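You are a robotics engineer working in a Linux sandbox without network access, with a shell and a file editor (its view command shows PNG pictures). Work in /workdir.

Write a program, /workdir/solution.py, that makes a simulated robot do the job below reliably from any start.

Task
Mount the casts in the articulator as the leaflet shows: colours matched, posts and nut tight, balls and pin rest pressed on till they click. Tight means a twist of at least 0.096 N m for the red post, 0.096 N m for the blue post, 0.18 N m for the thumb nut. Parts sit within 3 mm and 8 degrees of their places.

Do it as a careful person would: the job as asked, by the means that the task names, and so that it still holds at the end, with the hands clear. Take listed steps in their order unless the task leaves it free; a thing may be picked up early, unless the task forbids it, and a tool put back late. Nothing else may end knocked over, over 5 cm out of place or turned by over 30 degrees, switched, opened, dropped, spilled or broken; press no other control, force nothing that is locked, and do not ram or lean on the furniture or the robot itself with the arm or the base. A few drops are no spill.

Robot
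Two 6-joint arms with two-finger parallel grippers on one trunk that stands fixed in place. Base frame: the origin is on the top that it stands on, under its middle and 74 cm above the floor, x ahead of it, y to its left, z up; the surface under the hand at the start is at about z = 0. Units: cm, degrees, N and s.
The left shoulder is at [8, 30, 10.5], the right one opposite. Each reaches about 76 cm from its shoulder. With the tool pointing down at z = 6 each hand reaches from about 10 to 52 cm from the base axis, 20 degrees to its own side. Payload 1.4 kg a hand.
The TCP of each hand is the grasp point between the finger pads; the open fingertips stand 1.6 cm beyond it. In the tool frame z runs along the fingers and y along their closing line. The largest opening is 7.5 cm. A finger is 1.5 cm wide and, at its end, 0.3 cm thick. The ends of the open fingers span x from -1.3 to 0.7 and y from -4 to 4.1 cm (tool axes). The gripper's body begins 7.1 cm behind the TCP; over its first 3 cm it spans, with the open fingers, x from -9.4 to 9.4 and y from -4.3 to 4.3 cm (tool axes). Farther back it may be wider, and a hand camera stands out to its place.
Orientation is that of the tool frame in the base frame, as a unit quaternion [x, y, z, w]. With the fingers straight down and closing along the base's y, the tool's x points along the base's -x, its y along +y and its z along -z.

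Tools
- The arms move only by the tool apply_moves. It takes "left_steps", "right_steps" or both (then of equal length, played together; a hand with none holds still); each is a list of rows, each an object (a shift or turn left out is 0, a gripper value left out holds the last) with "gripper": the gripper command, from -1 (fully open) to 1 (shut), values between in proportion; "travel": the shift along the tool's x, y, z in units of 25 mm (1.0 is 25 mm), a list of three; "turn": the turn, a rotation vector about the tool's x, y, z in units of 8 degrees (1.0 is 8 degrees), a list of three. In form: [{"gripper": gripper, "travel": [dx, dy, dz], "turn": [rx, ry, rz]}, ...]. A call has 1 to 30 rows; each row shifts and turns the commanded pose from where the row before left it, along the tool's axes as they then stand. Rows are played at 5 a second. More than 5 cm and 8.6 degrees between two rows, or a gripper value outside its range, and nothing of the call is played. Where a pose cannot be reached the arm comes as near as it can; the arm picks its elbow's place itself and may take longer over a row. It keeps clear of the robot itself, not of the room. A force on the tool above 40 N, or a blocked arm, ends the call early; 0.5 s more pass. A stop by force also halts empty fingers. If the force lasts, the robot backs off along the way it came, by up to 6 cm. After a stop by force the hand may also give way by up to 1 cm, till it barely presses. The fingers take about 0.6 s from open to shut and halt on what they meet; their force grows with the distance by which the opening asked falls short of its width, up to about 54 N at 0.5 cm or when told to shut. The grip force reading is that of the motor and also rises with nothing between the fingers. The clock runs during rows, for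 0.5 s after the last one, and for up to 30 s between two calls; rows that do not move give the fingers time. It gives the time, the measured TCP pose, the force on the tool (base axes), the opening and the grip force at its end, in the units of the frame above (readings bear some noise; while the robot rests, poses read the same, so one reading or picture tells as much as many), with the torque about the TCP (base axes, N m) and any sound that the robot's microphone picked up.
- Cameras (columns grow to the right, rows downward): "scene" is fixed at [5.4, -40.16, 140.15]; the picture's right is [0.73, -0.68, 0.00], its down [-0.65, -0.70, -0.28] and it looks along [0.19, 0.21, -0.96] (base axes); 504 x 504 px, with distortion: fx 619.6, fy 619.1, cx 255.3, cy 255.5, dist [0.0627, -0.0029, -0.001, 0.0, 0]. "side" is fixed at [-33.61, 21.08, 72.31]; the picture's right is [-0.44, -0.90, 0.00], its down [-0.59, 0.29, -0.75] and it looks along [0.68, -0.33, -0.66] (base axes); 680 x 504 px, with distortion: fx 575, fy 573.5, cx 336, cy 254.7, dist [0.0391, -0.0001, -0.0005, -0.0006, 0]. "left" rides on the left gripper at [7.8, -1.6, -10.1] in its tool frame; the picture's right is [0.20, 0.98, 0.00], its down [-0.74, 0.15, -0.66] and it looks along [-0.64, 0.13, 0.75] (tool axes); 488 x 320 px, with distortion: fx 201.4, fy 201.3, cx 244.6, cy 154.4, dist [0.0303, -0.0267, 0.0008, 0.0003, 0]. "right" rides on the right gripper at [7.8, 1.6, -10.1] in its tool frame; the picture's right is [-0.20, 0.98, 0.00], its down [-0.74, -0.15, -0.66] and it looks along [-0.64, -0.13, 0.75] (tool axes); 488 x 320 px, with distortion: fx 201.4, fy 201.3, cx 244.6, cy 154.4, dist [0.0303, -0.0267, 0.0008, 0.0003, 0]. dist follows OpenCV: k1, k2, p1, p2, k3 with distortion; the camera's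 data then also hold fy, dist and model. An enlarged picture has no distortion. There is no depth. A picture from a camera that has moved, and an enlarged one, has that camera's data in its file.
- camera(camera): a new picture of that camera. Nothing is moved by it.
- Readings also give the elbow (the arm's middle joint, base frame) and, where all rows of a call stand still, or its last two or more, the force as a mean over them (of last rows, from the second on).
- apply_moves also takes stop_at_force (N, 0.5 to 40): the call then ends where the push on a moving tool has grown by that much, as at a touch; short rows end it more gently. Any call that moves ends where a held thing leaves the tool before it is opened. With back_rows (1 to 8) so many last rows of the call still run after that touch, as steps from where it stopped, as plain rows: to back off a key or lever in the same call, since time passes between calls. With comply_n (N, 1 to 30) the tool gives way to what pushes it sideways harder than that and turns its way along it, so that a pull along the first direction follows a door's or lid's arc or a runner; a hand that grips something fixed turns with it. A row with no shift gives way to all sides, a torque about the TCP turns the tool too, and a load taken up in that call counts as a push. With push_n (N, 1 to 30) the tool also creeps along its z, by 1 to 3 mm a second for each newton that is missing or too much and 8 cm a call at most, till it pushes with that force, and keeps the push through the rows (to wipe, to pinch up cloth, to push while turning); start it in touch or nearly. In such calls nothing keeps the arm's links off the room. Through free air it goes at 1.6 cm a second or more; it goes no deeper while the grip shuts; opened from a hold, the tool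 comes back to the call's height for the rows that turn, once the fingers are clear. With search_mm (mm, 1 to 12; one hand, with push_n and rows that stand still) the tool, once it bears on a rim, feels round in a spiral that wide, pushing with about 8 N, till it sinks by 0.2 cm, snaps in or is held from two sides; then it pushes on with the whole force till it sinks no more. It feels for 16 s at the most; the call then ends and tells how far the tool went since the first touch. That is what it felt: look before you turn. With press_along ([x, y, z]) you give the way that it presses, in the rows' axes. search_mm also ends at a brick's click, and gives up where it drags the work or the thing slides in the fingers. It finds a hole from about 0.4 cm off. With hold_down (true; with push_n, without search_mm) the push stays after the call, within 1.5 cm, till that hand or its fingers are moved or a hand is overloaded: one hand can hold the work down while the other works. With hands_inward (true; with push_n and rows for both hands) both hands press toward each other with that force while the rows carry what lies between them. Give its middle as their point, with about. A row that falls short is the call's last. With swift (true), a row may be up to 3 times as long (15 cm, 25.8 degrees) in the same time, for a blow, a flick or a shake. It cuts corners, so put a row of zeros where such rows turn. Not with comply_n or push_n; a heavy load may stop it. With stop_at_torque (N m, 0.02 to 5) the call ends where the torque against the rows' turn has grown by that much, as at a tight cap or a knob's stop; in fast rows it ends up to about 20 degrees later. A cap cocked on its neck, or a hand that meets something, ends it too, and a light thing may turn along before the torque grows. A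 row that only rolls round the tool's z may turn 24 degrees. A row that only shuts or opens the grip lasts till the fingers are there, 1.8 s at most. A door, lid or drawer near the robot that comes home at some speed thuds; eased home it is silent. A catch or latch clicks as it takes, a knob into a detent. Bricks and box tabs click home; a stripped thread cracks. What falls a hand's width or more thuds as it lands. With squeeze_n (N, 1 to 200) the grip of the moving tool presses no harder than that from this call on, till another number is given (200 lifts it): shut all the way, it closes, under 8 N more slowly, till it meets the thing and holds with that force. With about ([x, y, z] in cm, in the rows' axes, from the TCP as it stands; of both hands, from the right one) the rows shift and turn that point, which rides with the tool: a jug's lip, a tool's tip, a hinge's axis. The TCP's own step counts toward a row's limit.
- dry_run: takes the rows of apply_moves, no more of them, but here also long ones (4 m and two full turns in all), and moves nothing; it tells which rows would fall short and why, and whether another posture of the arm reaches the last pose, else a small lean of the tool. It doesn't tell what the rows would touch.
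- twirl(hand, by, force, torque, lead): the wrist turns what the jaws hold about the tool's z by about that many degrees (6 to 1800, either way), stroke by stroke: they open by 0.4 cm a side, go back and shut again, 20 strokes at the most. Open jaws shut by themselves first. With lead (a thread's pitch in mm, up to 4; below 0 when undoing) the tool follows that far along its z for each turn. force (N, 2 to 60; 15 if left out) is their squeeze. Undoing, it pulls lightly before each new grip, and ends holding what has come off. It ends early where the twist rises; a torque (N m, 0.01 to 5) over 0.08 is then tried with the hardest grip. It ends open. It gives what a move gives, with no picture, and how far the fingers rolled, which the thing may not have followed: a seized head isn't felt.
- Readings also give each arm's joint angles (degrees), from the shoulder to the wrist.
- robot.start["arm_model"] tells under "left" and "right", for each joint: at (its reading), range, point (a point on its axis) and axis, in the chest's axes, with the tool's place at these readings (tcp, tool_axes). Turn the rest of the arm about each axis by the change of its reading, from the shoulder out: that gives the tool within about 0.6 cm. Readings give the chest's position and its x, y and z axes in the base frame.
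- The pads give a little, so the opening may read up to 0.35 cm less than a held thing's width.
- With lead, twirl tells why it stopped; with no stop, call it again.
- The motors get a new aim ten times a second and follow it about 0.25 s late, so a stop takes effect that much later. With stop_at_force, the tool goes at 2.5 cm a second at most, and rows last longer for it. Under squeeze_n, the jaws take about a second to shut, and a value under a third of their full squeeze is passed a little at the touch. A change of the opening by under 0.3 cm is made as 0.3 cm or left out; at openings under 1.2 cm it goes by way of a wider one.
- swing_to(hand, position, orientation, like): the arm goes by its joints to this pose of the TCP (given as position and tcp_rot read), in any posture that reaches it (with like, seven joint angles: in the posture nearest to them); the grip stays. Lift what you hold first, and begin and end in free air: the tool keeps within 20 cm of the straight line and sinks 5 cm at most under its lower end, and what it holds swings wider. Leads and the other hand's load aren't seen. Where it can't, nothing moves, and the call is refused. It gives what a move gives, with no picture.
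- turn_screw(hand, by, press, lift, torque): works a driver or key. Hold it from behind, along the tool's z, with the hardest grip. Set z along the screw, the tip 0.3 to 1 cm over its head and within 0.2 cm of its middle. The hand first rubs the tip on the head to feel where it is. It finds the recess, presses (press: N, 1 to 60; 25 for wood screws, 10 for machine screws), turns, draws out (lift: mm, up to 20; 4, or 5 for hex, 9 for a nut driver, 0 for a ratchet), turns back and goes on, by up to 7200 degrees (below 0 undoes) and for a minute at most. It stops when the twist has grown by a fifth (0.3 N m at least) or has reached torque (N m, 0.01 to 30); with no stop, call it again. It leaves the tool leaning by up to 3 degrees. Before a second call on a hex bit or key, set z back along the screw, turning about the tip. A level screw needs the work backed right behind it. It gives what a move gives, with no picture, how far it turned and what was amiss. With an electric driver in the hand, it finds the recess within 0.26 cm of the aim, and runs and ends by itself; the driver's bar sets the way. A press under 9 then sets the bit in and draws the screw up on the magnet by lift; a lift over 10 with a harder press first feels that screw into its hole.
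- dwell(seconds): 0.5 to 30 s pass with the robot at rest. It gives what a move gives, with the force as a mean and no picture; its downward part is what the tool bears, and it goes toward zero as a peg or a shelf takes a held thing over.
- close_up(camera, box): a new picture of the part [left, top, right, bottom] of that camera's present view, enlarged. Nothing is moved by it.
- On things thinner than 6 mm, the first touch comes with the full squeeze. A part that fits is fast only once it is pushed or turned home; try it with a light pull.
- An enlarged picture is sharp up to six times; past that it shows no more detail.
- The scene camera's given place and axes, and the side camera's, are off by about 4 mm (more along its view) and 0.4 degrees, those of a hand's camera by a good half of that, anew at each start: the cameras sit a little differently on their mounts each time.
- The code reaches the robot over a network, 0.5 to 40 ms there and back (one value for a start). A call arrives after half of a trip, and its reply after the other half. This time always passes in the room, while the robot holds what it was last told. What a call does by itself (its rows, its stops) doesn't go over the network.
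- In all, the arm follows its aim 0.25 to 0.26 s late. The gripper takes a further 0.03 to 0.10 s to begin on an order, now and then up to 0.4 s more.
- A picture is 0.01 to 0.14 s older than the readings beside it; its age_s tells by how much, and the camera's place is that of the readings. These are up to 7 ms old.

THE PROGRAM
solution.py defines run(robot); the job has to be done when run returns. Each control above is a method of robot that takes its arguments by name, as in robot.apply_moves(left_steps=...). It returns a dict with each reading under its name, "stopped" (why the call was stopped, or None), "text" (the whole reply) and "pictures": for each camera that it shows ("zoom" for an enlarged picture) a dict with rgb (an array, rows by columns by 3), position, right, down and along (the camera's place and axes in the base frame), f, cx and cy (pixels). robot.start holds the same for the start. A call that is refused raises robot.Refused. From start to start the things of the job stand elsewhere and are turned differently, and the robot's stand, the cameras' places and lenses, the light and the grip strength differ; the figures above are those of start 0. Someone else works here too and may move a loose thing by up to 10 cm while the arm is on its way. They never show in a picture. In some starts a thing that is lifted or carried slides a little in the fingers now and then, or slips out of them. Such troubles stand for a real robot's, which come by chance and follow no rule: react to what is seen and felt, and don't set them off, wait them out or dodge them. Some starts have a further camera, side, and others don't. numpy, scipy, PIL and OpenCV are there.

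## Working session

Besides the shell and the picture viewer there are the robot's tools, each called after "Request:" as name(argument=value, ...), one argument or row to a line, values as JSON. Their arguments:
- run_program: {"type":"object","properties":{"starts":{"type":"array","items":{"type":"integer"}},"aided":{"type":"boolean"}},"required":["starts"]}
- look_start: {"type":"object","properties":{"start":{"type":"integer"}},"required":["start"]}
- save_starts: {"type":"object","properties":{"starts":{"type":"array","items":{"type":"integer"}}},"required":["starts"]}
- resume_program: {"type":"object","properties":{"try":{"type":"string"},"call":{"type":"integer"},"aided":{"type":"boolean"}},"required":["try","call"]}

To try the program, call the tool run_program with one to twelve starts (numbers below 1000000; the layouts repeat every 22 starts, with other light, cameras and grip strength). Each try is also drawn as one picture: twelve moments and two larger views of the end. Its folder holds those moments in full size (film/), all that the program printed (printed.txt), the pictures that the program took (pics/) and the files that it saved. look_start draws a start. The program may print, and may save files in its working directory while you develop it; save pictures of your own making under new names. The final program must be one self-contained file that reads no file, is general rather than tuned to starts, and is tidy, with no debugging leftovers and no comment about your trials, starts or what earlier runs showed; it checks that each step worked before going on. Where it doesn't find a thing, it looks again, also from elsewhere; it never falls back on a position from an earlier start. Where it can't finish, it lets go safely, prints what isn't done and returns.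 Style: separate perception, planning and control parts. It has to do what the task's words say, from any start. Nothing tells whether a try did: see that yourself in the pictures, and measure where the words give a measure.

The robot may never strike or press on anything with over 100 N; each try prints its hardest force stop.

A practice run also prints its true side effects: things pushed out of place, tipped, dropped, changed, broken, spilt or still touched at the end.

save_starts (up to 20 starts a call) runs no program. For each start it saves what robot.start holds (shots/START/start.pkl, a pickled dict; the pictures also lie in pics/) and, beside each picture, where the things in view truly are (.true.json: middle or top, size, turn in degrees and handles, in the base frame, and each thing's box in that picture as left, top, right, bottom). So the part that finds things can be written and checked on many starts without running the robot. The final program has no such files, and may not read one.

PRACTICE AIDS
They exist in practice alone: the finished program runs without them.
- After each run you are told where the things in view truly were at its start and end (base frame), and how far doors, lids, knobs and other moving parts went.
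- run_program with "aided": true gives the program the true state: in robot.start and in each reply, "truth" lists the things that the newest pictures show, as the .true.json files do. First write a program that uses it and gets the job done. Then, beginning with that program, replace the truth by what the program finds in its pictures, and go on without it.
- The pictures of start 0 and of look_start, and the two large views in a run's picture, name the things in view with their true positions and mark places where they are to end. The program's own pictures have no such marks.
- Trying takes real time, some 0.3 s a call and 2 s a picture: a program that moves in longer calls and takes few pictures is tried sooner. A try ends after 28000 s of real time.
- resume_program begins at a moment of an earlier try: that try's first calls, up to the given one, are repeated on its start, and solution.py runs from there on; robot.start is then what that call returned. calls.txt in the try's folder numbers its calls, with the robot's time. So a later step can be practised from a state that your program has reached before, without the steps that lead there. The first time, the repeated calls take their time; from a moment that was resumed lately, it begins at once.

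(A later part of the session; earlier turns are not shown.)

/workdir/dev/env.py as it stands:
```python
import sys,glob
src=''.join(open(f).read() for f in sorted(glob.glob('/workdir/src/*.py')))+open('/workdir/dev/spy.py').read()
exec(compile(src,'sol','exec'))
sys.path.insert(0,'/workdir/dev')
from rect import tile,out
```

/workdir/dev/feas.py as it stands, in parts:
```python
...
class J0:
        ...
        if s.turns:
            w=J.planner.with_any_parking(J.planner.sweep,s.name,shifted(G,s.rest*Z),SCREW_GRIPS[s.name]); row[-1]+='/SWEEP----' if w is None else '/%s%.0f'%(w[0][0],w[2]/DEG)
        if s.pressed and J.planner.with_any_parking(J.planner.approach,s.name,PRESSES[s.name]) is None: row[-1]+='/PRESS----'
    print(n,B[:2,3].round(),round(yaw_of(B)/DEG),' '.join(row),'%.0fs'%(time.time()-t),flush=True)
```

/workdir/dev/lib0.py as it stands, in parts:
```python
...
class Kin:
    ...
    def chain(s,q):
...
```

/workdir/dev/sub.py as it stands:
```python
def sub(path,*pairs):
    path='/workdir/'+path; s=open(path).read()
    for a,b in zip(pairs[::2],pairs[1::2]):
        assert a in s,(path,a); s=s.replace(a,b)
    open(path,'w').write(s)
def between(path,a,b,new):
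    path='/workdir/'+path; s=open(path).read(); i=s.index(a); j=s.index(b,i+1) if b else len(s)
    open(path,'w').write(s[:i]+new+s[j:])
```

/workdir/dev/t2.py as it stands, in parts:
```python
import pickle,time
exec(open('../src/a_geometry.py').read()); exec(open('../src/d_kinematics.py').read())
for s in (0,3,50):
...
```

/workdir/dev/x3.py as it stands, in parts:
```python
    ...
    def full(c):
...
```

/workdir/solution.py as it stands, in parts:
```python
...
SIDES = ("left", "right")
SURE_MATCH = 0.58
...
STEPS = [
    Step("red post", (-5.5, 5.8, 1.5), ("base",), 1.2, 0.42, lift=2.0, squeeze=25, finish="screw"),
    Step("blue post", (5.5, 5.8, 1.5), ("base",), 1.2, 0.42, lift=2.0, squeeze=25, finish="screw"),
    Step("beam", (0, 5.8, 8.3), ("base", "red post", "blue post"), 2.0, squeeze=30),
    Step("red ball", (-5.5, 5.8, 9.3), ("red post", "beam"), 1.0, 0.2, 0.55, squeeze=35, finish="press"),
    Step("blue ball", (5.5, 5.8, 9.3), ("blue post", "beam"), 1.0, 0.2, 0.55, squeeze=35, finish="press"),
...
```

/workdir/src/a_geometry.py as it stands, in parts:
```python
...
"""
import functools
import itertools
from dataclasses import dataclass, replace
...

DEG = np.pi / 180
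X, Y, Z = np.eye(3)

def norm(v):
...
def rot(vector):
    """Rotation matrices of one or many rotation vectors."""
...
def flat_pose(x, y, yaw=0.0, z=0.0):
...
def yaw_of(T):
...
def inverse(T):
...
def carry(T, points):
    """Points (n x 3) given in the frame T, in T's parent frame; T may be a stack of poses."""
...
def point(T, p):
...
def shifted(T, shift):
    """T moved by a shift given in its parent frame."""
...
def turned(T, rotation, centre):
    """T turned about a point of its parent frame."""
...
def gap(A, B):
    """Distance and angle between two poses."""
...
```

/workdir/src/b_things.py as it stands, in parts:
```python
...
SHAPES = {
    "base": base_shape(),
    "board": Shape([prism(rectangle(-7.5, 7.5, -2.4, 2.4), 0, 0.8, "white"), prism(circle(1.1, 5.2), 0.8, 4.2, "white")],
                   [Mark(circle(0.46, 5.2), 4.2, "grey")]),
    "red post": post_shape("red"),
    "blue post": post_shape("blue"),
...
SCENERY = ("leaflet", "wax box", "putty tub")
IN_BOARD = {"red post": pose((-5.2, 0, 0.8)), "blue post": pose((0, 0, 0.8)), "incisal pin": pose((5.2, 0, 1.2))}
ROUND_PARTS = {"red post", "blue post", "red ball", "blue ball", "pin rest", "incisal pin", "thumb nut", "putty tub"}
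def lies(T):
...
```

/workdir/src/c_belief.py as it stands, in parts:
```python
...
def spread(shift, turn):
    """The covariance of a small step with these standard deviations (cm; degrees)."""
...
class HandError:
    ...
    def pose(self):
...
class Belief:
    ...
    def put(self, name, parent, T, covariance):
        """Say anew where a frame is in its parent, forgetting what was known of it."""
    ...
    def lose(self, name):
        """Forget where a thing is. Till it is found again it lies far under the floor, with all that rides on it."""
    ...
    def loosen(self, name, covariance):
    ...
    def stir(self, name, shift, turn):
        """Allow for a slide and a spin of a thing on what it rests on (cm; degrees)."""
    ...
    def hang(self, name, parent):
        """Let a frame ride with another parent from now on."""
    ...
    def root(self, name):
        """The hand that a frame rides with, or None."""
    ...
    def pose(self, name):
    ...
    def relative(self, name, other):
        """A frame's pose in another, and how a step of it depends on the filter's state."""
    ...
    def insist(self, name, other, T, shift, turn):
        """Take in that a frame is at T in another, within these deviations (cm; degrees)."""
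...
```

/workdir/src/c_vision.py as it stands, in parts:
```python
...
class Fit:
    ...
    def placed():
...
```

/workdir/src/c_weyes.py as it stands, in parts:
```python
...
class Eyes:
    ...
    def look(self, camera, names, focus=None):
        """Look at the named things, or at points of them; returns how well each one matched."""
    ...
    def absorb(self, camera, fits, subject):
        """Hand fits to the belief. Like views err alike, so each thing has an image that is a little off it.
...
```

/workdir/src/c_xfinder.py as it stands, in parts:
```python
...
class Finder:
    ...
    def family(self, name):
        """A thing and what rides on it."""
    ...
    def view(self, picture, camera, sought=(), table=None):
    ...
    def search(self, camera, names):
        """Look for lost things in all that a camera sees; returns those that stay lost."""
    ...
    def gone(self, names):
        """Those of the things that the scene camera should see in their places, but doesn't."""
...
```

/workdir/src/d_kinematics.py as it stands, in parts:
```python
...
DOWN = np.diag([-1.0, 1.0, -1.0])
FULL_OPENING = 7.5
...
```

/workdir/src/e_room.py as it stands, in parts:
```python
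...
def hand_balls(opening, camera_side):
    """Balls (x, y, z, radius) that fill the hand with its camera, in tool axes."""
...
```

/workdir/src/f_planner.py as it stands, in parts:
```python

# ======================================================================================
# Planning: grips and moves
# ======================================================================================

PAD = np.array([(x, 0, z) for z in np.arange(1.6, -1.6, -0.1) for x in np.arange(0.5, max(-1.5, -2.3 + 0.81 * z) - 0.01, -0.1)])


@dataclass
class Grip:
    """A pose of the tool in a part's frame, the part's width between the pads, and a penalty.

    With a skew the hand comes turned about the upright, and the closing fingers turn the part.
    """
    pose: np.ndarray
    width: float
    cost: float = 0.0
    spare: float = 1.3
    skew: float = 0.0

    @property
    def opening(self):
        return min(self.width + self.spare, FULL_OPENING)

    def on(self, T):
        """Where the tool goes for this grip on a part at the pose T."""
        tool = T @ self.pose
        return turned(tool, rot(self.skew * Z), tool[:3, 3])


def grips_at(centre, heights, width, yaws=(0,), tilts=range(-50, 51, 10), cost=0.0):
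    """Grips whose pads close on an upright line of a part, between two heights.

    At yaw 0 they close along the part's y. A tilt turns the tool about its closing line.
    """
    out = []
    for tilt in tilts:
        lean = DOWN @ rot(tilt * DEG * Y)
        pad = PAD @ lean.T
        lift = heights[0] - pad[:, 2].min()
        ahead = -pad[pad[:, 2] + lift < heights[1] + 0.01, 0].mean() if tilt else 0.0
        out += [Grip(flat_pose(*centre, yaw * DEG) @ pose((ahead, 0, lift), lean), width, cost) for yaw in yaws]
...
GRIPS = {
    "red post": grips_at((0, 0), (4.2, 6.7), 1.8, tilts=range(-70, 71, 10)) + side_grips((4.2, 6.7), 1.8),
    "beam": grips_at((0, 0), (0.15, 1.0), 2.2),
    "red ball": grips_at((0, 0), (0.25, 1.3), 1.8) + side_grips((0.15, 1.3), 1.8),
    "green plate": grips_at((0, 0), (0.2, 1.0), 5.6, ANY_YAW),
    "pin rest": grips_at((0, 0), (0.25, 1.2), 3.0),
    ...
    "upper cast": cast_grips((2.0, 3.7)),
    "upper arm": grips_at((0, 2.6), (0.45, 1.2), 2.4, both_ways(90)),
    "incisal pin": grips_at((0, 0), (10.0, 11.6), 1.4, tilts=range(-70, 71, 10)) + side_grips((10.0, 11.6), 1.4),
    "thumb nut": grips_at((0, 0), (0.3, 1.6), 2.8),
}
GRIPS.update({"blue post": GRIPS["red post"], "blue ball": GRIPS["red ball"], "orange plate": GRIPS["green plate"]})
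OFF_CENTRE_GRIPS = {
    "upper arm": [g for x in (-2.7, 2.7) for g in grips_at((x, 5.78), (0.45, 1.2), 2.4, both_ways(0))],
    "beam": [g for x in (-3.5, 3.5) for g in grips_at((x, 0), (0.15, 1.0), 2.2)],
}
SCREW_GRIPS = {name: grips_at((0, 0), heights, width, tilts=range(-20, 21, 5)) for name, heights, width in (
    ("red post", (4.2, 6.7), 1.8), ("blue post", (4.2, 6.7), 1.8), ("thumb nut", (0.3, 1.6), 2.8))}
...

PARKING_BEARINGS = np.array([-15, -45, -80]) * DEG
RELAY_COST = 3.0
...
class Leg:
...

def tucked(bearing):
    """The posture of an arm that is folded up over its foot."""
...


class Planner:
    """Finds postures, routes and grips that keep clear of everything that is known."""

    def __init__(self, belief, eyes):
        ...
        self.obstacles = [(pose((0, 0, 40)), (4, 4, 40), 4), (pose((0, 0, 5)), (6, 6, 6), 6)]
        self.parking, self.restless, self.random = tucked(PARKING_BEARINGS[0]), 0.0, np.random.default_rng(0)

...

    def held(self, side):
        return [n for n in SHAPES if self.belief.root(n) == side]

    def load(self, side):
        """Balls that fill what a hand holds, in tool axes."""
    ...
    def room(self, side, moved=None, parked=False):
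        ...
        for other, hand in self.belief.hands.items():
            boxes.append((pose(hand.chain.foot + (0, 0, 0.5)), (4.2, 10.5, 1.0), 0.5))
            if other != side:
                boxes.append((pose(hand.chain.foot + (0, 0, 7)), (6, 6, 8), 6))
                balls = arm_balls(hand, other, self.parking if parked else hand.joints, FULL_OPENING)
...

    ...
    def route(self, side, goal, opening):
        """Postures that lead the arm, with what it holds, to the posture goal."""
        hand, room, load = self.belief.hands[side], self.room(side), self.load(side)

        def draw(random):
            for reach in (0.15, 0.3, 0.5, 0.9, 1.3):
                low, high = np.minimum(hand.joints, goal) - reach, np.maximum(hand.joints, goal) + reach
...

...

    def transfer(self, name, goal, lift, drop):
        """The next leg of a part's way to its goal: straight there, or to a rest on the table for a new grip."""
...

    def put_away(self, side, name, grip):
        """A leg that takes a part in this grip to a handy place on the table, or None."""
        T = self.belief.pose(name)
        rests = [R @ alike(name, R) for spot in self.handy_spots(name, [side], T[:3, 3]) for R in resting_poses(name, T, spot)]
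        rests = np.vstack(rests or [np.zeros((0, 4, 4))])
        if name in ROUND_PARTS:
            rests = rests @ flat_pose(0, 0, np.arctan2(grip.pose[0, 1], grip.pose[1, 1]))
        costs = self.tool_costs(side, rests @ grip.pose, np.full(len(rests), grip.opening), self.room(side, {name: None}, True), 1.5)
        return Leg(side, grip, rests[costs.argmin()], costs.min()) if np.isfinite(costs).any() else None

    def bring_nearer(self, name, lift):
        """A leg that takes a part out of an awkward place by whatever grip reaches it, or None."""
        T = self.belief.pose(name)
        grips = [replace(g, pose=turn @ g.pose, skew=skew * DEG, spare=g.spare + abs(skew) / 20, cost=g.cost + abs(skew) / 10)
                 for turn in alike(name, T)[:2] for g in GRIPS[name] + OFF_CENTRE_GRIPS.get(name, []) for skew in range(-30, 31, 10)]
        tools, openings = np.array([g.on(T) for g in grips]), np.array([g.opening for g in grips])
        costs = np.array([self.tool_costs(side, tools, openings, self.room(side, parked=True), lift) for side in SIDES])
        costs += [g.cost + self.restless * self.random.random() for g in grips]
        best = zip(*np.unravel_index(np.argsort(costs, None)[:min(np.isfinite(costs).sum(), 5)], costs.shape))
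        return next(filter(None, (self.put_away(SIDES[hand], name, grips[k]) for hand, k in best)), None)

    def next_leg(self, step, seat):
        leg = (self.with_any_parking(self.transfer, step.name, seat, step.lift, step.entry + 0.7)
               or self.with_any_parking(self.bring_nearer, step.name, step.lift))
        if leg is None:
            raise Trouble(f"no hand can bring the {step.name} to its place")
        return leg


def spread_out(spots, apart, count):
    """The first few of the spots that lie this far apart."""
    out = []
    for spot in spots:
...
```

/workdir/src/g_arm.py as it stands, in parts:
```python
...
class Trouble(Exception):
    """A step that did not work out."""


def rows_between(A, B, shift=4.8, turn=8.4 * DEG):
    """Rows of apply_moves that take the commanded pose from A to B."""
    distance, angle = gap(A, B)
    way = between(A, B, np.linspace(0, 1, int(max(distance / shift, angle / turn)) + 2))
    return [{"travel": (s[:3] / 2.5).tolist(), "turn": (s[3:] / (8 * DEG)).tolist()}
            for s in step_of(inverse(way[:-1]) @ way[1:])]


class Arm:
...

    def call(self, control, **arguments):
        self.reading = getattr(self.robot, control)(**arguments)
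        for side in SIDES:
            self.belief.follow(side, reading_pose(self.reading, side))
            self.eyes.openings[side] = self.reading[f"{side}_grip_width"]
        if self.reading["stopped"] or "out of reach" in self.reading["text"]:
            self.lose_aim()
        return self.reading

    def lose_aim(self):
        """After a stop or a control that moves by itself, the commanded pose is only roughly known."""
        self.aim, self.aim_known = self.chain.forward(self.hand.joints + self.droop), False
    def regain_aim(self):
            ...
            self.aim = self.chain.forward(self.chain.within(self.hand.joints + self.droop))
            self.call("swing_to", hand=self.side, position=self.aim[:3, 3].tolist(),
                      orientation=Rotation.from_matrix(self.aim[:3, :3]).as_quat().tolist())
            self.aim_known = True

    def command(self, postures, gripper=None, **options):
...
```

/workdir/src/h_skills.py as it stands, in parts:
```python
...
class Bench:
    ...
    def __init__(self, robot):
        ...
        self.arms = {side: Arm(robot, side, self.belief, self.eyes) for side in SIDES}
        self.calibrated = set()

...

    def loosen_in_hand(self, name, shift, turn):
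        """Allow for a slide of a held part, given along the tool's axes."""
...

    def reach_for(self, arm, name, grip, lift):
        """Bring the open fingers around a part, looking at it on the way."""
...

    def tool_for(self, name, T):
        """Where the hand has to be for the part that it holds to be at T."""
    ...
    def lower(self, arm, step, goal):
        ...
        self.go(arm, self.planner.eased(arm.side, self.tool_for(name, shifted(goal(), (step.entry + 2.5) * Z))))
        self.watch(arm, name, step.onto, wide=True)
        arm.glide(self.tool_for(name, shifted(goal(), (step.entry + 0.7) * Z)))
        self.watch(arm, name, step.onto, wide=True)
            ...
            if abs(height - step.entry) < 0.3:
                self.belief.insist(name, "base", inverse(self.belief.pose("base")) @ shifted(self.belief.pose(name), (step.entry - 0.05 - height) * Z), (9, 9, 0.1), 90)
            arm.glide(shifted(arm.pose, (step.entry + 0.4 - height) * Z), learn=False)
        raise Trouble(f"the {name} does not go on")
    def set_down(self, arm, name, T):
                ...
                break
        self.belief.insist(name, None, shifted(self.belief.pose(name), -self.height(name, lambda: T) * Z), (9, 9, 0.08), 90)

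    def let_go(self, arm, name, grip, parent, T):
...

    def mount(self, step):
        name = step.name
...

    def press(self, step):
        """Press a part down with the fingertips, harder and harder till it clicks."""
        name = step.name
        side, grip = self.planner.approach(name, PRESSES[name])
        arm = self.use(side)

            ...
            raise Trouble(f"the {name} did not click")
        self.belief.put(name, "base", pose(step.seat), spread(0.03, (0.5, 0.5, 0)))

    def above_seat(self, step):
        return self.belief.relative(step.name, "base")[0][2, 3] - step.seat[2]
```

View /workdir/pics/m1.png

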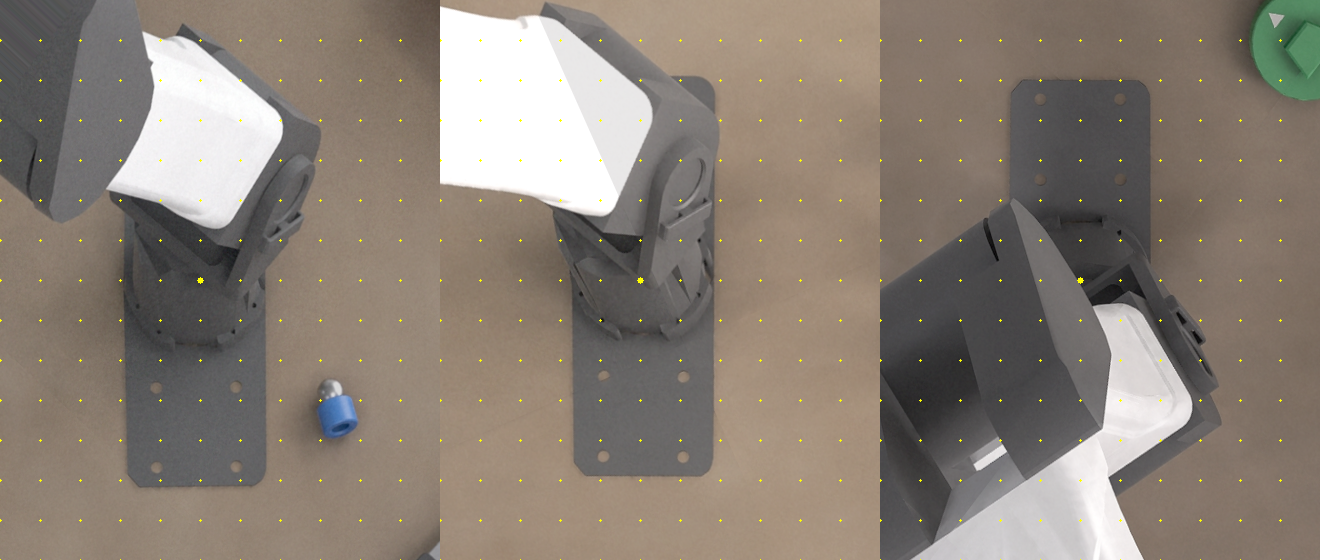

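```bash
cd /workdir/dev && python3 - <<'E'
from sub import *
sub('src/f_planner.py',"(pose(hand.chain.foot + (0, 0, 0.5)), (4.2, 10.5, 1.0), 0.5)","(pose(hand.chain.foot), (3.8, 10.3, 1.0), 0.5)",
"(pose(hand.chain.foot + (0, 0, 7)), (6, 6, 8), 6)","(pose(hand.chain.foot + (0, 0, 7)), (5.5, 5.5, 8), 5.5)")
E
cat > t17.py <<'E'
from feas import *
J=J0(0); b=J.belief; P=J.planner
for s in STEPS[:3]: b.put(s.name,'base',pose(s.seat),spread(.1,1))
T=b.pose('blue ball'); c=point(T,.7*Z); print(b.pose('incisal pin')[:3,3],b.pose('upper arm')[:3,3])
O=[(y,t,l) for y in range(0,360,10) for t in range(-50,51,10) for l in range(-30,31,10)]
R=np.array([rot(y*DEG*Z)@DOWN@rot(t*DEG*Y)@rot(l*DEG*X) for y,t,l in O]); tools=pose(c,R)
for opening in (3.1,4.2):
  low=np.array([carry(t,hand_balls(opening,1)[:70,:3])[:,2].min() for t in tools]); tl=shifted(tools,np.outer(.3-low,Z))
  for pk in ([-15,-22,106,75,90,0],[-60,25,80,60,90,0]):
    P.parking=np.array(pk)*DEG
    for side in SIDES[pk[1]>0:]:
        cost=P.tool_costs(side,tl,np.full(len(tl),opening),P.room(side,parked=True),1.5)
        k=[i for i in np.argsort(cost) if np.isfinite(cost[i])]
        print(opening,pk[0],side,len(k),[(round(float(np.arcsin(abs(R[i][:,1]@T[:3,2]))/DEG)),*O[i][1:],round(float(cost[i]),1)) for i in k[:14]])
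E
python3 t17.py
```

```text
[14.9 -0.8  1.2] [25.31 14.18  0.  ]
3.1 -15 left 43 [(26, -10, 0, 1.7), (36, -10, 0, 1.7), (36, 0, 0, 2.0), (3, 20, 10, 2.4), (59, -30, -20, 2.6), (26, 0, 0, 2.7), (50, -30, 10, 2.7), (7, 20, 10, 2.8), (49, -20, 10, 2.8), (46, -10, 0, 2.8), (12, 20, 10, 2.9), (17, -10, 10, 2.9), (51, -30, -20, 3.0), (16, 0, 10, 3.0)]
3.1 -15 right 0 []
3.1 -60 right 37 [(4, -50, 0, 2.2), (8, -50, -10, 2.2), (2, -50, -10, 2.2), (14, -50, 0, 2.3), (10, -50, -20, 2.3), (20, -50, -20, 2.3), (16, -50, 10, 2.3), (6, -50, 10, 2.3), (12, -50, -10, 2.4), (0, -50, -20, 2.5), (9, -50, -20, 2.6), (11, -50, -30, 2.6), (18, -50, -10, 2.7), (21, -50, -30, 2.8)]
4.2 -15 left 340 [(16, 0, 10, 1.4), (26, -10, 0, 1.5), (45, 0, -10, 1.5), (45, 0, 10, 1.5), (17, -10, 10, 1.5), (26, 0, 10, 1.5), (55, -10, -10, 1.6), (47, 10, -10, 1.6), (53, 0, -10, 1.6), (24, 10, 10, 1.6), (55, 0, 10, 1.6), (35, 0, 10, 1.6), (55, 0, -10, 1.6), (27, -10, 10, 1.6)]
4.2 -15 right 2 [(59, 0, -30, 3.1), (58, 10, -30, 3.3)]
4.2 -60 right 102 [(70, -10, -20, 1.5), (69, 0, -20, 1.5), (70, 0, -20, 1.5), (69, -10, -20, 1.5), (67, -10, -20, 1.5), (71, -20, -20, 1.6), (68, 10, -20, 1.6), (69, -20, -20, 1.6), (68, -20, -20, 1.6), (65, 0, -20, 1.6), (64, -10, -20, 1.7), (61, -10, -20, 1.7), (62, 10, -20, 1.8), (62, -20, -20, 1.8)]
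```

```bash
cd /workdir/dev && python3 - <<'E'
from sub import *
P='src/f_planner.py'
between(P,'    def transfer','        takes =','''    def transfer(self, name, T, goal, lift, drop):
        """The first leg of a part's way from T to its goal: straight there, or to a rest on the table for a new grip."""
        grips = GRIPS[name]
''')
between(P,'    def put_away','def spread_out','''    def put_away(self, side, name, grip):
        """Legs that take a part in this grip to handy places on the table, the best first."""
        T, room, legs = self.belief.pose(name), self.room(side, {name: None}, True), []
        unspun = flat_pose(0, 0, np.arctan2(grip.pose[0, 1], grip.pose[1, 1]) * (name in ROUND_PARTS))
        for spot in self.handy_spots(name, [side], T[:3, 3]):
            for rest in resting_poses(name, T, spot):
                rests = rest @ alike(name, rest) @ unspun
                costs = self.tool_costs(side, rests @ grip.pose, np.full(len(rests), grip.opening), room, 1.5)
                legs.append(Leg(side, grip, rests[costs.argmin()], costs.min()))
        return sorted((leg for leg in legs if np.isfinite(leg.cost)), key=lambda leg: leg.cost)

    def bring_nearer(self, name, T, goal, lift, drop):
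        """A leg that takes a part, by whatever grip reaches it, to a place from where it can go on; or None."""
        grips = [replace(g, pose=turn @ g.pose, skew=skew * DEG, spare=g.spare + abs(skew) / 20, cost=g.cost + abs(skew) / 10)
                 for turn in alike(name, T) for g in GRIPS[name] + OFF_CENTRE_GRIPS.get(name, [])
                 for skew in range(-30, 31, 10) if not skew or lies(T) or name not in ROUND_PARTS]
        tools, openings = np.array([g.on(T) for g in grips]), np.array([g.opening for g in grips])
        costs = np.array([self.tool_costs(side, tools, openings, self.room(side, parked=True), lift) for side in SIDES])
        costs += [g.cost + self.restless * self.random.random() for g in grips]
        best = zip(*np.unravel_index(np.argsort(costs, None)[:min(np.isfinite(costs).sum(), 3)], costs.shape))
        legs = (leg for hand, k in best for leg in self.put_away(SIDES[hand], name, grips[k])[:24:2])
        return next((leg for leg in legs if self.transfer(name, leg.goal, goal, 1.5, drop)), None)

    def next_leg(self, step, seat):
        task = step.name, self.belief.pose(step.name), seat, step.lift, step.entry + 0.7
        leg = self.with_any_parking(lambda: self.transfer(*task) or self.bring_nearer(*task))
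        if leg is None:
            raise Trouble(f"no hand can bring the {step.name} to its place")
        return leg


''')
between(P,'        self.parking, self.restless','    def held','''        self.parking, self.restless, self.random = PARKINGS[0], 0.0, np.random.default_rng(0)

    def with_any_parking(self, plan):
        """What a way of planning finds with the idle arm parked as little aside as will do."""
        for self.parking in PARKINGS:
            found = plan()
            if found is not None:
                return found
        self.parking = PARKINGS[0]
        return None

''')
between(P,'def tucked','class Planner','')
sub(P,"PARKING_BEARINGS = np.array([-15, -45, -80]) * DEG","PARKINGS = np.array([(-15, -22, 106, 75, 90, 0), (-45, -22, 106, 75, 90, 0), (-60, 15, 80, 60, 90, 0)]) * DEG")
sub('dev/feas.py',"J.planner.sweep,s.name,shifted(G,s.rest*Z),SCREW_GRIPS[s.name])","lambda:J.planner.sweep(s.name,shifted(G,s.rest*Z),SCREW_GRIPS[s.name]))","J.planner.approach,s.name,PRESSES[s.name])","lambda:J.planner.approach(s.name,PRESSES[s.name]))")
E
timeout 570 python3 feas.py 0 4 5 15 18 9 16 19| cut -c1-190
```

```text
0 [ 28. -14.] 133 bp:r2/r198 rp:r2/r198 b:r2 bb:r2(skew10)(P-60)+l5 rb:r5 gp:r3 pr:r3 lc:r5 wb:r4 uc:r3 op:r3 ua:l2+r3 ip:r4 tn:r4/r198 4s
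4 [27. 24.] 176 bp:l2/l198 rp:l3/l198 b:l3 bb:l2(skew-10)+l5 rb:r6 gp:l5 pr:l4 lc:l7 wb:r5+l3 uc:l3 op:l2 ua:l4+l5 ip:l4 tn:l3/l198 4s
5 [24. 12.] -169 bp:l2/l198 rp:l2/l198 b:l2 bb:l6 rb:r5 gp:r3+r3 pr:l4 lc:r4 wb:r2+r4 uc:r3 op:r3 ua:l2+l4 ip:l4 tn:l3/l198 4s
15 [36. 14.] 122 bp:l3/l198 rp:l3/l198 b:l3 bb:l4+r5 rb:r5 gp:l4 pr:l4 lc:l5 wb:l3 uc:l5 op:r3+l3 ua:l2+r2+l3 ip:l4 tn:l4/l192 5s
18 [ 20. -23.] 142 bp:r2/r156 rp:r2/r198 b:r3 bb:r2(P-60)+l5(P-60) rb:r2+r5 gp:r3 pr:l3 lc:l4+r3 wb:r3 uc:r5+r3 op:r3 ua:l2+r4 ip:r4 tn:r3/r186 105s
9 [22. 26.] 140 bp:l2/l198 rp:l2/l198 b:l2 bb:r7 rb:r5 gp:r2+l3 pr:l4 lc:l3 wb:l3+l3 uc:l3 op:l4 ua:l3+l6 ip:l4 tn:l3/l198 3s
16 [19. -3.] 102 bp:l2/l150 rp:l2/l198 b:l3 bb:l5 rb:r5 gp:r3 pr:l3 lc:r2+r3 wb:r3 uc:r3 op:r2 ua:l7 ip:l4 tn:r3/r198 4s
19 [17.  7.] -73 bp:l2/l198 rp:l2/l198 b:l2 bb:l2+r5 rb:r5 gp:r4 pr:l4 lc:l2+l3 wb:r6 uc:r3 op:r3 ua:l4 ip:l4 tn:l3/l198 4s
```

```bash
cd /workdir/dev && python3 - <<'E'
from sub import *
sub('src/f_planner.py',"leg = self.with_any_parking(lambda: self.transfer(*task) or self.bring_nearer(*task))","leg = self.with_any_parking(lambda: self.transfer(*task)) or self.with_any_parking(lambda: self.bring_nearer(*task))",
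"""        hand, room, load = self.belief.hands[side], self.room(side), self.load(side)
""","""        hand, room, load = self.belief.hands[side], self.room(side), self.load(side)
        if self.clearance(side, room, goal[None], opening, load)[0] < -0.5:
            raise Trouble(f"something is in the {side} arm's way")
""")
A='src/g_arm.py'
sub(A,'''    """A step that did not work out."""
''','''    """A step that did not work out."""


class Unseen(Trouble):
    """A thing is not where it was believed to be."""

    def __init__(self, name):
        super().__init__(f"the {name} is not where it was")
        self.name = name
''',
'''        self.reading = getattr(self.robot, control)(**arguments)
''','''        try:
            self.reading = getattr(self.robot, control)(**arguments)
        except self.robot.Refused as refusal:
            self.lose_aim()
            raise Trouble(f"the robot refused a move: {refusal}") from refusal
''',
'''            self.lose_aim()
        return self.reading
''','''            self.lose_aim()
        if "left the tool" in (self.reading["stopped"] or ""):
            raise Trouble(f"a part slipped out of the {self.side} hand")
        return self.reading
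''',
'''            self.call("swing_to", hand=self.side, position=self.aim[:3, 3].tolist(),
                      orientation=Rotation.from_matrix(self.aim[:3, :3]).as_quat().tolist())
            self.aim_known = True
''','''            with contextlib.suppress(Trouble):
                self.call("swing_to", hand=self.side, position=self.aim[:3, 3].tolist(),
                          orientation=Rotation.from_matrix(self.aim[:3, :3]).as_quat().tolist())
                self.aim_known = True
''',
'''    def call(self''','''    @property
    def twist(self):
        """The torque about the upright that works against a clockwise turn, with the joints' friction in it."""
        return self.reading[f"{self.side}_wrist_torque"][2]

    def call(self''')
sub('src/a_geometry.py',"import functools\n","import contextlib\nimport functools\n","DEG = np.pi / 180\n","DEG, TURN = np.pi / 180, 2 * np.pi\n")
H='src/h_skills.py'
between(H,"        self.calibrated = set()","    def loosen_in_hand",'''        self.calibrated, self.turned, self.leg = set(), {}, None

    def go(self, arm, joints, opening=None):
        if joints is None:
            raise Trouble(f"the {arm.side} arm does not reach there")
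        arm.travel(self.planner.route(arm.side, joints, max(arm.opening, opening or 0)), opening)
        for name in self.planner.held(arm.side):
            self.loosen_in_hand(name, (0.02, 0.005, 0.02), (0.1, 0.5, 0.1))

    def park(self, arm, posture):
        if norm(arm.hand.joints - posture) > 5 * DEG:
            self.go(arm, posture)

    def use(self, side):
        """Get one arm ready for work: the other one out of its way, and its own errors measured."""
        arm = self.arms[side]
        self.park(self.arms[SIDES[side == "left"]], self.planner.parking)
        self.planner.working = side
        if side not in self.calibrated and self.belief.known(["base"]):
            self.calibrate(arm)
        return arm

    def calibrate(self, arm):
        for roll in (0, 60, -60):
            joints = self.planner.viewpoint(arm.side, point(self.belief.pose("base"), SHAPES["base"].centre), roll)
            if joints is not None:
                self.go(arm, joints, FULL_OPENING)
                if not self.eyes.look(arm.side, ["base"])["base"].good and not roll:
                    raise Unseen("base")
        self.calibrated.add(arm.side)

    def lookouts(self):
        """Move the arms from one posture to the next; yields the camera that each one gives a new view."""
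        yield "scene"
        if self.planner.working:
            yield self.planner.working
        for posture in PARKINGS[:2]:
            for arm in self.arms.values():
                self.park(arm, posture)
            yield "scene"
        for arm in self.arms.values():
            self.park(arm, PARKINGS[0] + np.eye(6)[0] * 45 * DEG)
            yield "scene"
            self.park(arm, PARKINGS[0])
        for side in SIDES:
            for x, y in LOOKOUT_SPOTS * (1, 1 if side == "left" else -1):
                arm = self.use(side)
                joints = self.planner.viewpoint(side, np.array([x, y, 0.0]), 0, 18)
                if joints is not None:
                    self.go(arm, joints)
                    yield side

    def find(self, names):
        """Search for things till all are found but for mere scenery."""
        for name in names:
            self.belief.lose(name)
        for camera in self.lookouts():
            names = self.finder.search(camera, names)
            if not set(names) - set(SCENERY[1:]):
                return
        if set(names) - set(SCENERY):
            raise Trouble(f"not found: {', '.join(names)}")

''')
between(H,"    def reach_for","    def tool_for",'''    def sight(self, arm, name):
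        """Look at a part that is to be taken; where it does not plainly match, search the hand's whole view for it."""
        fit, T = self.eyes.look(arm.side, [name])[name], self.belief.pose(name)
        if fit.match < SURE_MATCH and self.belief.frames[name].parent is None:
            if self.finder.search(arm.side, [name]):
                self.rest_on_table(name, T, T)
                fit = self.eyes.look(arm.side, [name])[name]
            elif min(norm(self.belief.pose(name)[:3, 3] - T[:3, 3]) + 5 * gap(self.belief.pose(name), T @ turn)[1] for turn in alike(name, T)) > 2:
                raise Trouble(f"the {name} lies otherwise than was thought")
            else:
                return
        if not fit.good:
            raise Unseen(name)

    def reach_for(self, arm, name, grip, lift):
        """Bring the open fingers around a part, looking at it on the way."""
        def aim(height=0.0):
            return shifted(grip.on(self.belief.pose(name)), height * Z)

        over = self.corners(name)[:, 2].max() - carry(aim(), PAD)[:, 2].min()
        above = self.planner.eased(arm.side, aim(over + 2.5))
        aside = None if above is None else self.planner.aside(arm.side, above, grip.opening)
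        if aside is not None:
            self.go(arm, aside, grip.opening)
            self.eyes.look(arm.side, [name])
        self.go(arm, self.planner.eased(arm.side, aim(over + 2.5)), grip.opening)
        self.sight(arm, name)
        arm.glide(aim(max(min(lift, over + 0.4), 0.6)), 1.5)
        self.eyes.look(arm.side, [name])
        arm.settle(aim(), within=(0.12, 0.1))
        self.eyes.look(arm.side, [name])
        arm.settle(aim(), within=(0.15, 0.12))

    def take(self, arm, step, grip):
        name = step.name
        lift = step.lift if self.belief.frames[name].parent else 1.5
        if self.belief.frames[name].parent == "base":
            lift = step.entry + 0.7
        self.reach_for(arm, name, grip, lift)
        arm.fingers(0, squeeze_n=step.squeeze)
        if abs(arm.opening - grip.width) > grip.spare / 2:
            raise Trouble(f"the fingers missed the {name}")
        self.belief.hang(name, arm.side)
        self.loosen_in_hand(name, (0.04, 0.15, 0.03), (1.5, 0.7, 3.0))
        if grip.skew:
            self.belief.put(name, arm.side, inverse(grip.pose), spread(0.1, abs(grip.skew) / DEG / 3))
        arm.glide(shifted(arm.pose, lift * Z))
        self.eyes.look(arm.side, [name])

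''')
sub(H,'''        self.watch(arm, name, step.onto, wide=True)
        arm.glide(''','''        fits = self.watch(arm, name, step.onto, wide=True)
        if not any(fits[n].good for n in fits if self.belief.root(n) is None and n in self.finder.family("base")):
            raise Unseen("base")
        arm.glide(''',
'''                self.belief.insist(name, "base", inverse(self.belief.pose("base")) @ shifted(self.belief.pose(name), (step.entry - 0.05 - height) * Z), (9, 9, 0.1), 90)
''','''                self.correct_height(name, "base", step.entry - 0.05 - height)
''',
'''        self.belief.insist(name, None, shifted(self.belief.pose(name), -self.height(name, lambda: T) * Z), (9, 9, 0.08), 90)
''','''        self.correct_height(name, None, -self.height(name, lambda: T))

    def correct_height(self, name, support, by):
        """Take in that a held part, which bears on something, is so much higher than was believed."""
        T, slope = self.belief.relative(name, support)[0], np.r_[self.belief.pose(name)[2, :3], 0, 0, 0]
        self.belief.absorb([(name, support, shifted(T, by * Z), np.outer(slope, slope) / 0.1 ** 2, np.zeros(6))])
''')
between(H,"    def mount","    def press",'''    def rest_on_table(self, name, T, like):
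        """Believe a part to be about at T, with the height and the lean of the pose like."""
        T = pose((*T[:2, 3], like[2, 3]), rot(yaw_of(T @ inverse(like)) * Z) @ like[:3, :3])
        self.belief.put(name, None, T, spread(0.01, 0.1))
        self.belief.stir(name, 0.3, 3)

    def leave(self, name, leg):
        """Put a held part down on the table."""
        arm = self.use(leg.side)
        self.set_down(arm, name, leg.goal)
        self.let_go(arm, name, leg.grip, None, leg.goal)
        self.rest_on_table(name, self.belief.pose(name), leg.goal)
        self.eyes.look(arm.side, [name])

    def fetch(self, step):
        """Get a part into a grip in which it can go to its seat."""
        for _ in range(4):
            self.leg = leg = self.planner.next_leg(step, self.seat(step))
            self.take(self.use(leg.side), step, leg.grip)
            if leg.last:
                return
            self.leave(step.name, leg)
        raise Trouble(f"no good grip on the {step.name}")

    def place(self, step):
        """Put the held part on its seat, and make sure that it is there."""
        name, arm = step.name, self.use(self.leg.side)
        turn = flat_pose(0, 0, yaw_of(inverse(self.seat(step)) @ self.leg.goal))
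        if name not in ROUND_PARTS:
            turn = min(alike(name, np.eye(4)), key=lambda one: gap(one, turn)[1])
        self.lower(arm, step, lambda: self.seat(step) @ turn)
        self.let_go(arm, name, self.leg.grip, "base", shifted(self.seat(step), step.rest * Z))
        self.check_seated(arm.side, step)

    def astray(self, step):
        """How far a part is off its seat: sideways, in height and by its turn."""
        T = inverse(self.seat(step)) @ self.belief.pose(step.name)
        turns = [flat_pose(0, 0, yaw_of(T))] if step.name in ROUND_PARTS else alike(step.name, T)
        return norm(T[:2, 3]), T[2, 3], min(gap(T, turn)[1] for turn in turns)

    def check_seated(self, camera, step):
        name = step.name
        fit = self.eyes.look(camera, [name, *step.onto], self.corners(name))[name]
        aside, height, turn = self.astray(step)
        if fit.match < 0.3:
            raise Unseen(name)
        if aside > 0.4 or height > step.rest + 0.4 or turn > 8 * DEG:
            raise Trouble(f"the {name} does not sit right")
        self.bed_in(step, step.rest)

    def bed_in(self, step, height):
        """Take in that a part stands upright over its seat, at this height."""
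        T = shifted(self.seat(step), height * Z)
        T = T @ flat_pose(0, 0, yaw_of(inverse(T) @ self.belief.pose(step.name)))
        self.belief.insist(step.name, "base", inverse(self.belief.pose("base")) @ T, 0.08, (0.7, 0.7, 90))

    def thread(self, step):
        """The pose of a part on its thread, with the base's axes."""
        return pose(self.belief.pose(step.name)[:3, 3], self.belief.pose("base")[:3, :3])

    def stroke(self, arm, step, grip, angle, squeeze, push=0.0, back=0.0):
        """Grip a part, turn it clockwise and then back a little, let go and return; gives the twist met."""
        name, frame = step.name, self.thread(step)

        def turn(start, end, sunk, push=0.0):
            angles = np.linspace(start, end, int(abs(end - start) / (8 * DEG)) + 2)
            way = frame @ pose(np.outer(angles * PITCH / TURN + sunk, -Z), rot(np.outer(angles, -Z))) @ grip.pose
            if not arm.trace(way, push):
                raise Trouble(f"the hand was stopped while it turned the {name}")

        arm.fingers(0, squeeze_n=squeeze)
        if abs(arm.opening - grip.width) > 0.6:
            raise Unseen(name)
        turn(0, angle, 0.08, push)
        twist = arm.twist
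        if back:
            turn(angle, angle - back, 0.08)
        self.turned[name] += angle - back
        arm.fingers(grip.opening)
        turn(angle - back, 0, -0.02)
        self.belief.loosen(name, spread((0.02, 0.02, 0.08), (0.2, 0.2, 0)))
        self.belief.stir("base", 0.05, 0.5)
        self.watch(arm, name, step.onto)
        self.bed_in(step, step.rest * max(1 - self.turned[name] / (step.turns * TURN), 0))
        arm.settle(self.thread(step) @ grip.pose, within=(0.15, 0.15), tries=2)
        return twist

    def screw(self, step):
        """Run a part down its thread, then turn it with the hardest grip till the twist has risen enough twice.

        The nut drags the loose stack round with it: a turn back undoes that, and a push keeps it from coming back.
        """
        name, on_stack = step.name, step.onto[0] != "base"
        way = self.planner.with_any_parking(lambda: self.planner.sweep(name, self.thread(step), SCREW_GRIPS[name]))
        if way is None:
            raise Trouble(f"no hand can turn the {name}")
        side, grip, reach = way
        arm = self.use(side)
        self.reach_for(arm, name, replace(grip, pose=inverse(self.belief.pose(name)) @ self.thread(step) @ grip.pose), 0.6)
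        run = (step.turns - 0.5) * TURN - self.turned.setdefault(name, 0.0)
        count = int(np.ceil(run / reach))
        free = [self.stroke(arm, step, grip, run / count, 20, back=min(UNWIND, run / count) * (on_stack and k == count - 1))
                for k in range(count)]
        friction, tight = np.median(free or [WRIST_FRICTION]), 0
        while tight < 2 and self.turned[name] < (step.turns + 3) * TURN:
            twist = self.stroke(arm, step, grip, min(reach, 50 * DEG) if tight else reach, 200, 8.0 * on_stack)
            tight += twist - friction > step.twist
        self.rise(arm, self.corners(name)[:, 2].max() - carry(arm.pose, PAD)[:, 2].min() + 1.0)
        if not tight:
            self.turned[name] = (step.turns - 1) * TURN
            raise Trouble(f"the {name} does not get tight")

''')
sub(H,"        side, grip = self.planner.approach(name, PRESSES[name])\n",'''        way = self.planner.with_any_parking(lambda: self.planner.approach(name, PRESSES[name]))
        if way is None:
            raise Trouble(f"no hand can press the {name}")
        side, grip = way
''',"TIP = ","UNWIND, WRIST_FRICTION = 75 * DEG, 0.08\nLOOKOUT_SPOTS = np.array([(20, 8), (38, 10), (30, 32), (8, 10), (55, 15), (55, 40), (25, 52), (-2, 14)], float)\nTIP = ",
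'''        self.belief.put(name, "base", pose(step.seat), spread(0.03, (0.5, 0.5, 0)))
''','''        self.belief.loosen(name, spread((0, 0, 0.3), 0))
        self.bed_in(step, 0)
''')
between(H,"\n    def above_seat",None,"")
open('/workdir/src/i_job.py','w').write('''

# ======================================================================================
# The job
# ======================================================================================

ATTEMPTS = 7


class Job:
    """Goes through the leaflet's steps, and gets over what goes wrong in each."""

    def __init__(self, robot):
        self.bench = Bench(robot)
        self.belief, self.placed, self.done = self.bench.belief, set(), []

    def survey(self):
        bench = self.bench
        lost = bench.finder.search("scene", [name for name in SHAPES if name not in IN_BOARD])
        for arm in bench.arms.values():
            bench.park(arm, PARKINGS[0])
        bench.find(lost)

    def keep_track(self):
        """Find again whatever has been moved or lost."""
        loose = [n for n in SHAPES if self.belief.frames[n].parent is None]
        known = self.belief.known(loose)
        lost = self.bench.finder.gone(known) + [n for n in loose if n not in known and n not in SCENERY]
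        if lost:
            self.bench.find(lost)

    def attempt(self, step):
        bench = self.bench
        self.keep_track()
        if step.name not in self.placed:
            if self.belief.root(step.name) is None:
                bench.fetch(step)
            bench.place(step)
            self.placed.add(step.name)
        if step.turns:
            bench.screw(step)
        if step.pressed:
            bench.press(step)

    def recover(self, step, trouble, regrip):
        """Get the hand clear, find out where the part is, and put it down if it needs a new grip."""
        bench, name = self.bench, step.name
        arm = bench.arms[bench.planner.working or "left"]
        arm.call("dwell", seconds=0.5)
        held = self.belief.root(name) == arm.side
        aside, height, _ = bench.astray(step)
        if held and arm.opening > bench.leg.grip.width - 0.7:
            bench.rise(arm, max(step.entry + 1 - height, 1) if aside < 1.5 else 1)
            if regrip or not bench.leg.last:
                self.put_away(name)
        else:
            arm.fingers(min(max(arm.opening, 1) + 1.3, FULL_OPENING))
            bench.rise(arm, 3)
            if held:
                self.find_dropped(step, arm, aside < 0.6)
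        if isinstance(trouble, Unseen):
            self.relocate(trouble.name)

    def put_away(self, name):
        bench = self.bench
        legs = bench.planner.put_away(bench.leg.side, name, bench.leg.grip)
        if legs:
            bench.leave(name, legs[0])

    def find_dropped(self, step, arm, over_seat):
        """A part that slipped out right over its seat may have gone on by itself."""
        bench, name = self.bench, step.name
        if over_seat:
            self.belief.put(name, "base", pose(np.add(step.seat, step.rest * Z)), spread((0.2, 0.2, 0.3), 3))
            bench.check_seated(arm.side, step)
            self.placed.add(name)
        else:
            self.belief.lose(name)

    def relocate(self, name):
        """Search for a thing; one that stood in the board may have been moved with that."""
        self.placed.discard(name)
        if self.belief.frames[name].parent == "board":
            self.bench.find(["board"])
            if self.bench.eyes.look("scene", [name])[name].match > 0.35:
                return
        self.bench.find([name])

    def do(self, step):
        trouble = None
        for attempt in range(ATTEMPTS):
            self.bench.planner.restless = 0.7 * max(attempt - 1, 0)
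            try:
                if trouble:
                    self.recover(step, trouble, regrip=attempt % 2 == 0)
                self.attempt(step)
                self.done.append(step.name)
                return
            except Trouble as new:
                trouble = new
        with contextlib.suppress(Trouble):
            self.recover(step, Trouble(), regrip=True)
        raise trouble

    def withdraw(self):
        for arm in self.bench.arms.values():
            with contextlib.suppress(Trouble):
                self.bench.park(arm, PARKINGS[0])


def run(robot):
    job = Job(robot)
    try:
        job.survey()
        for step in STEPS:
            job.do(step)
    except Trouble as trouble:
        print(f"Stopped: {trouble}. Not done: {', '.join(step.name for step in STEPS if step.name not in job.done)}.")
    job.withdraw()
''')
E
```

```text
(no output)
```

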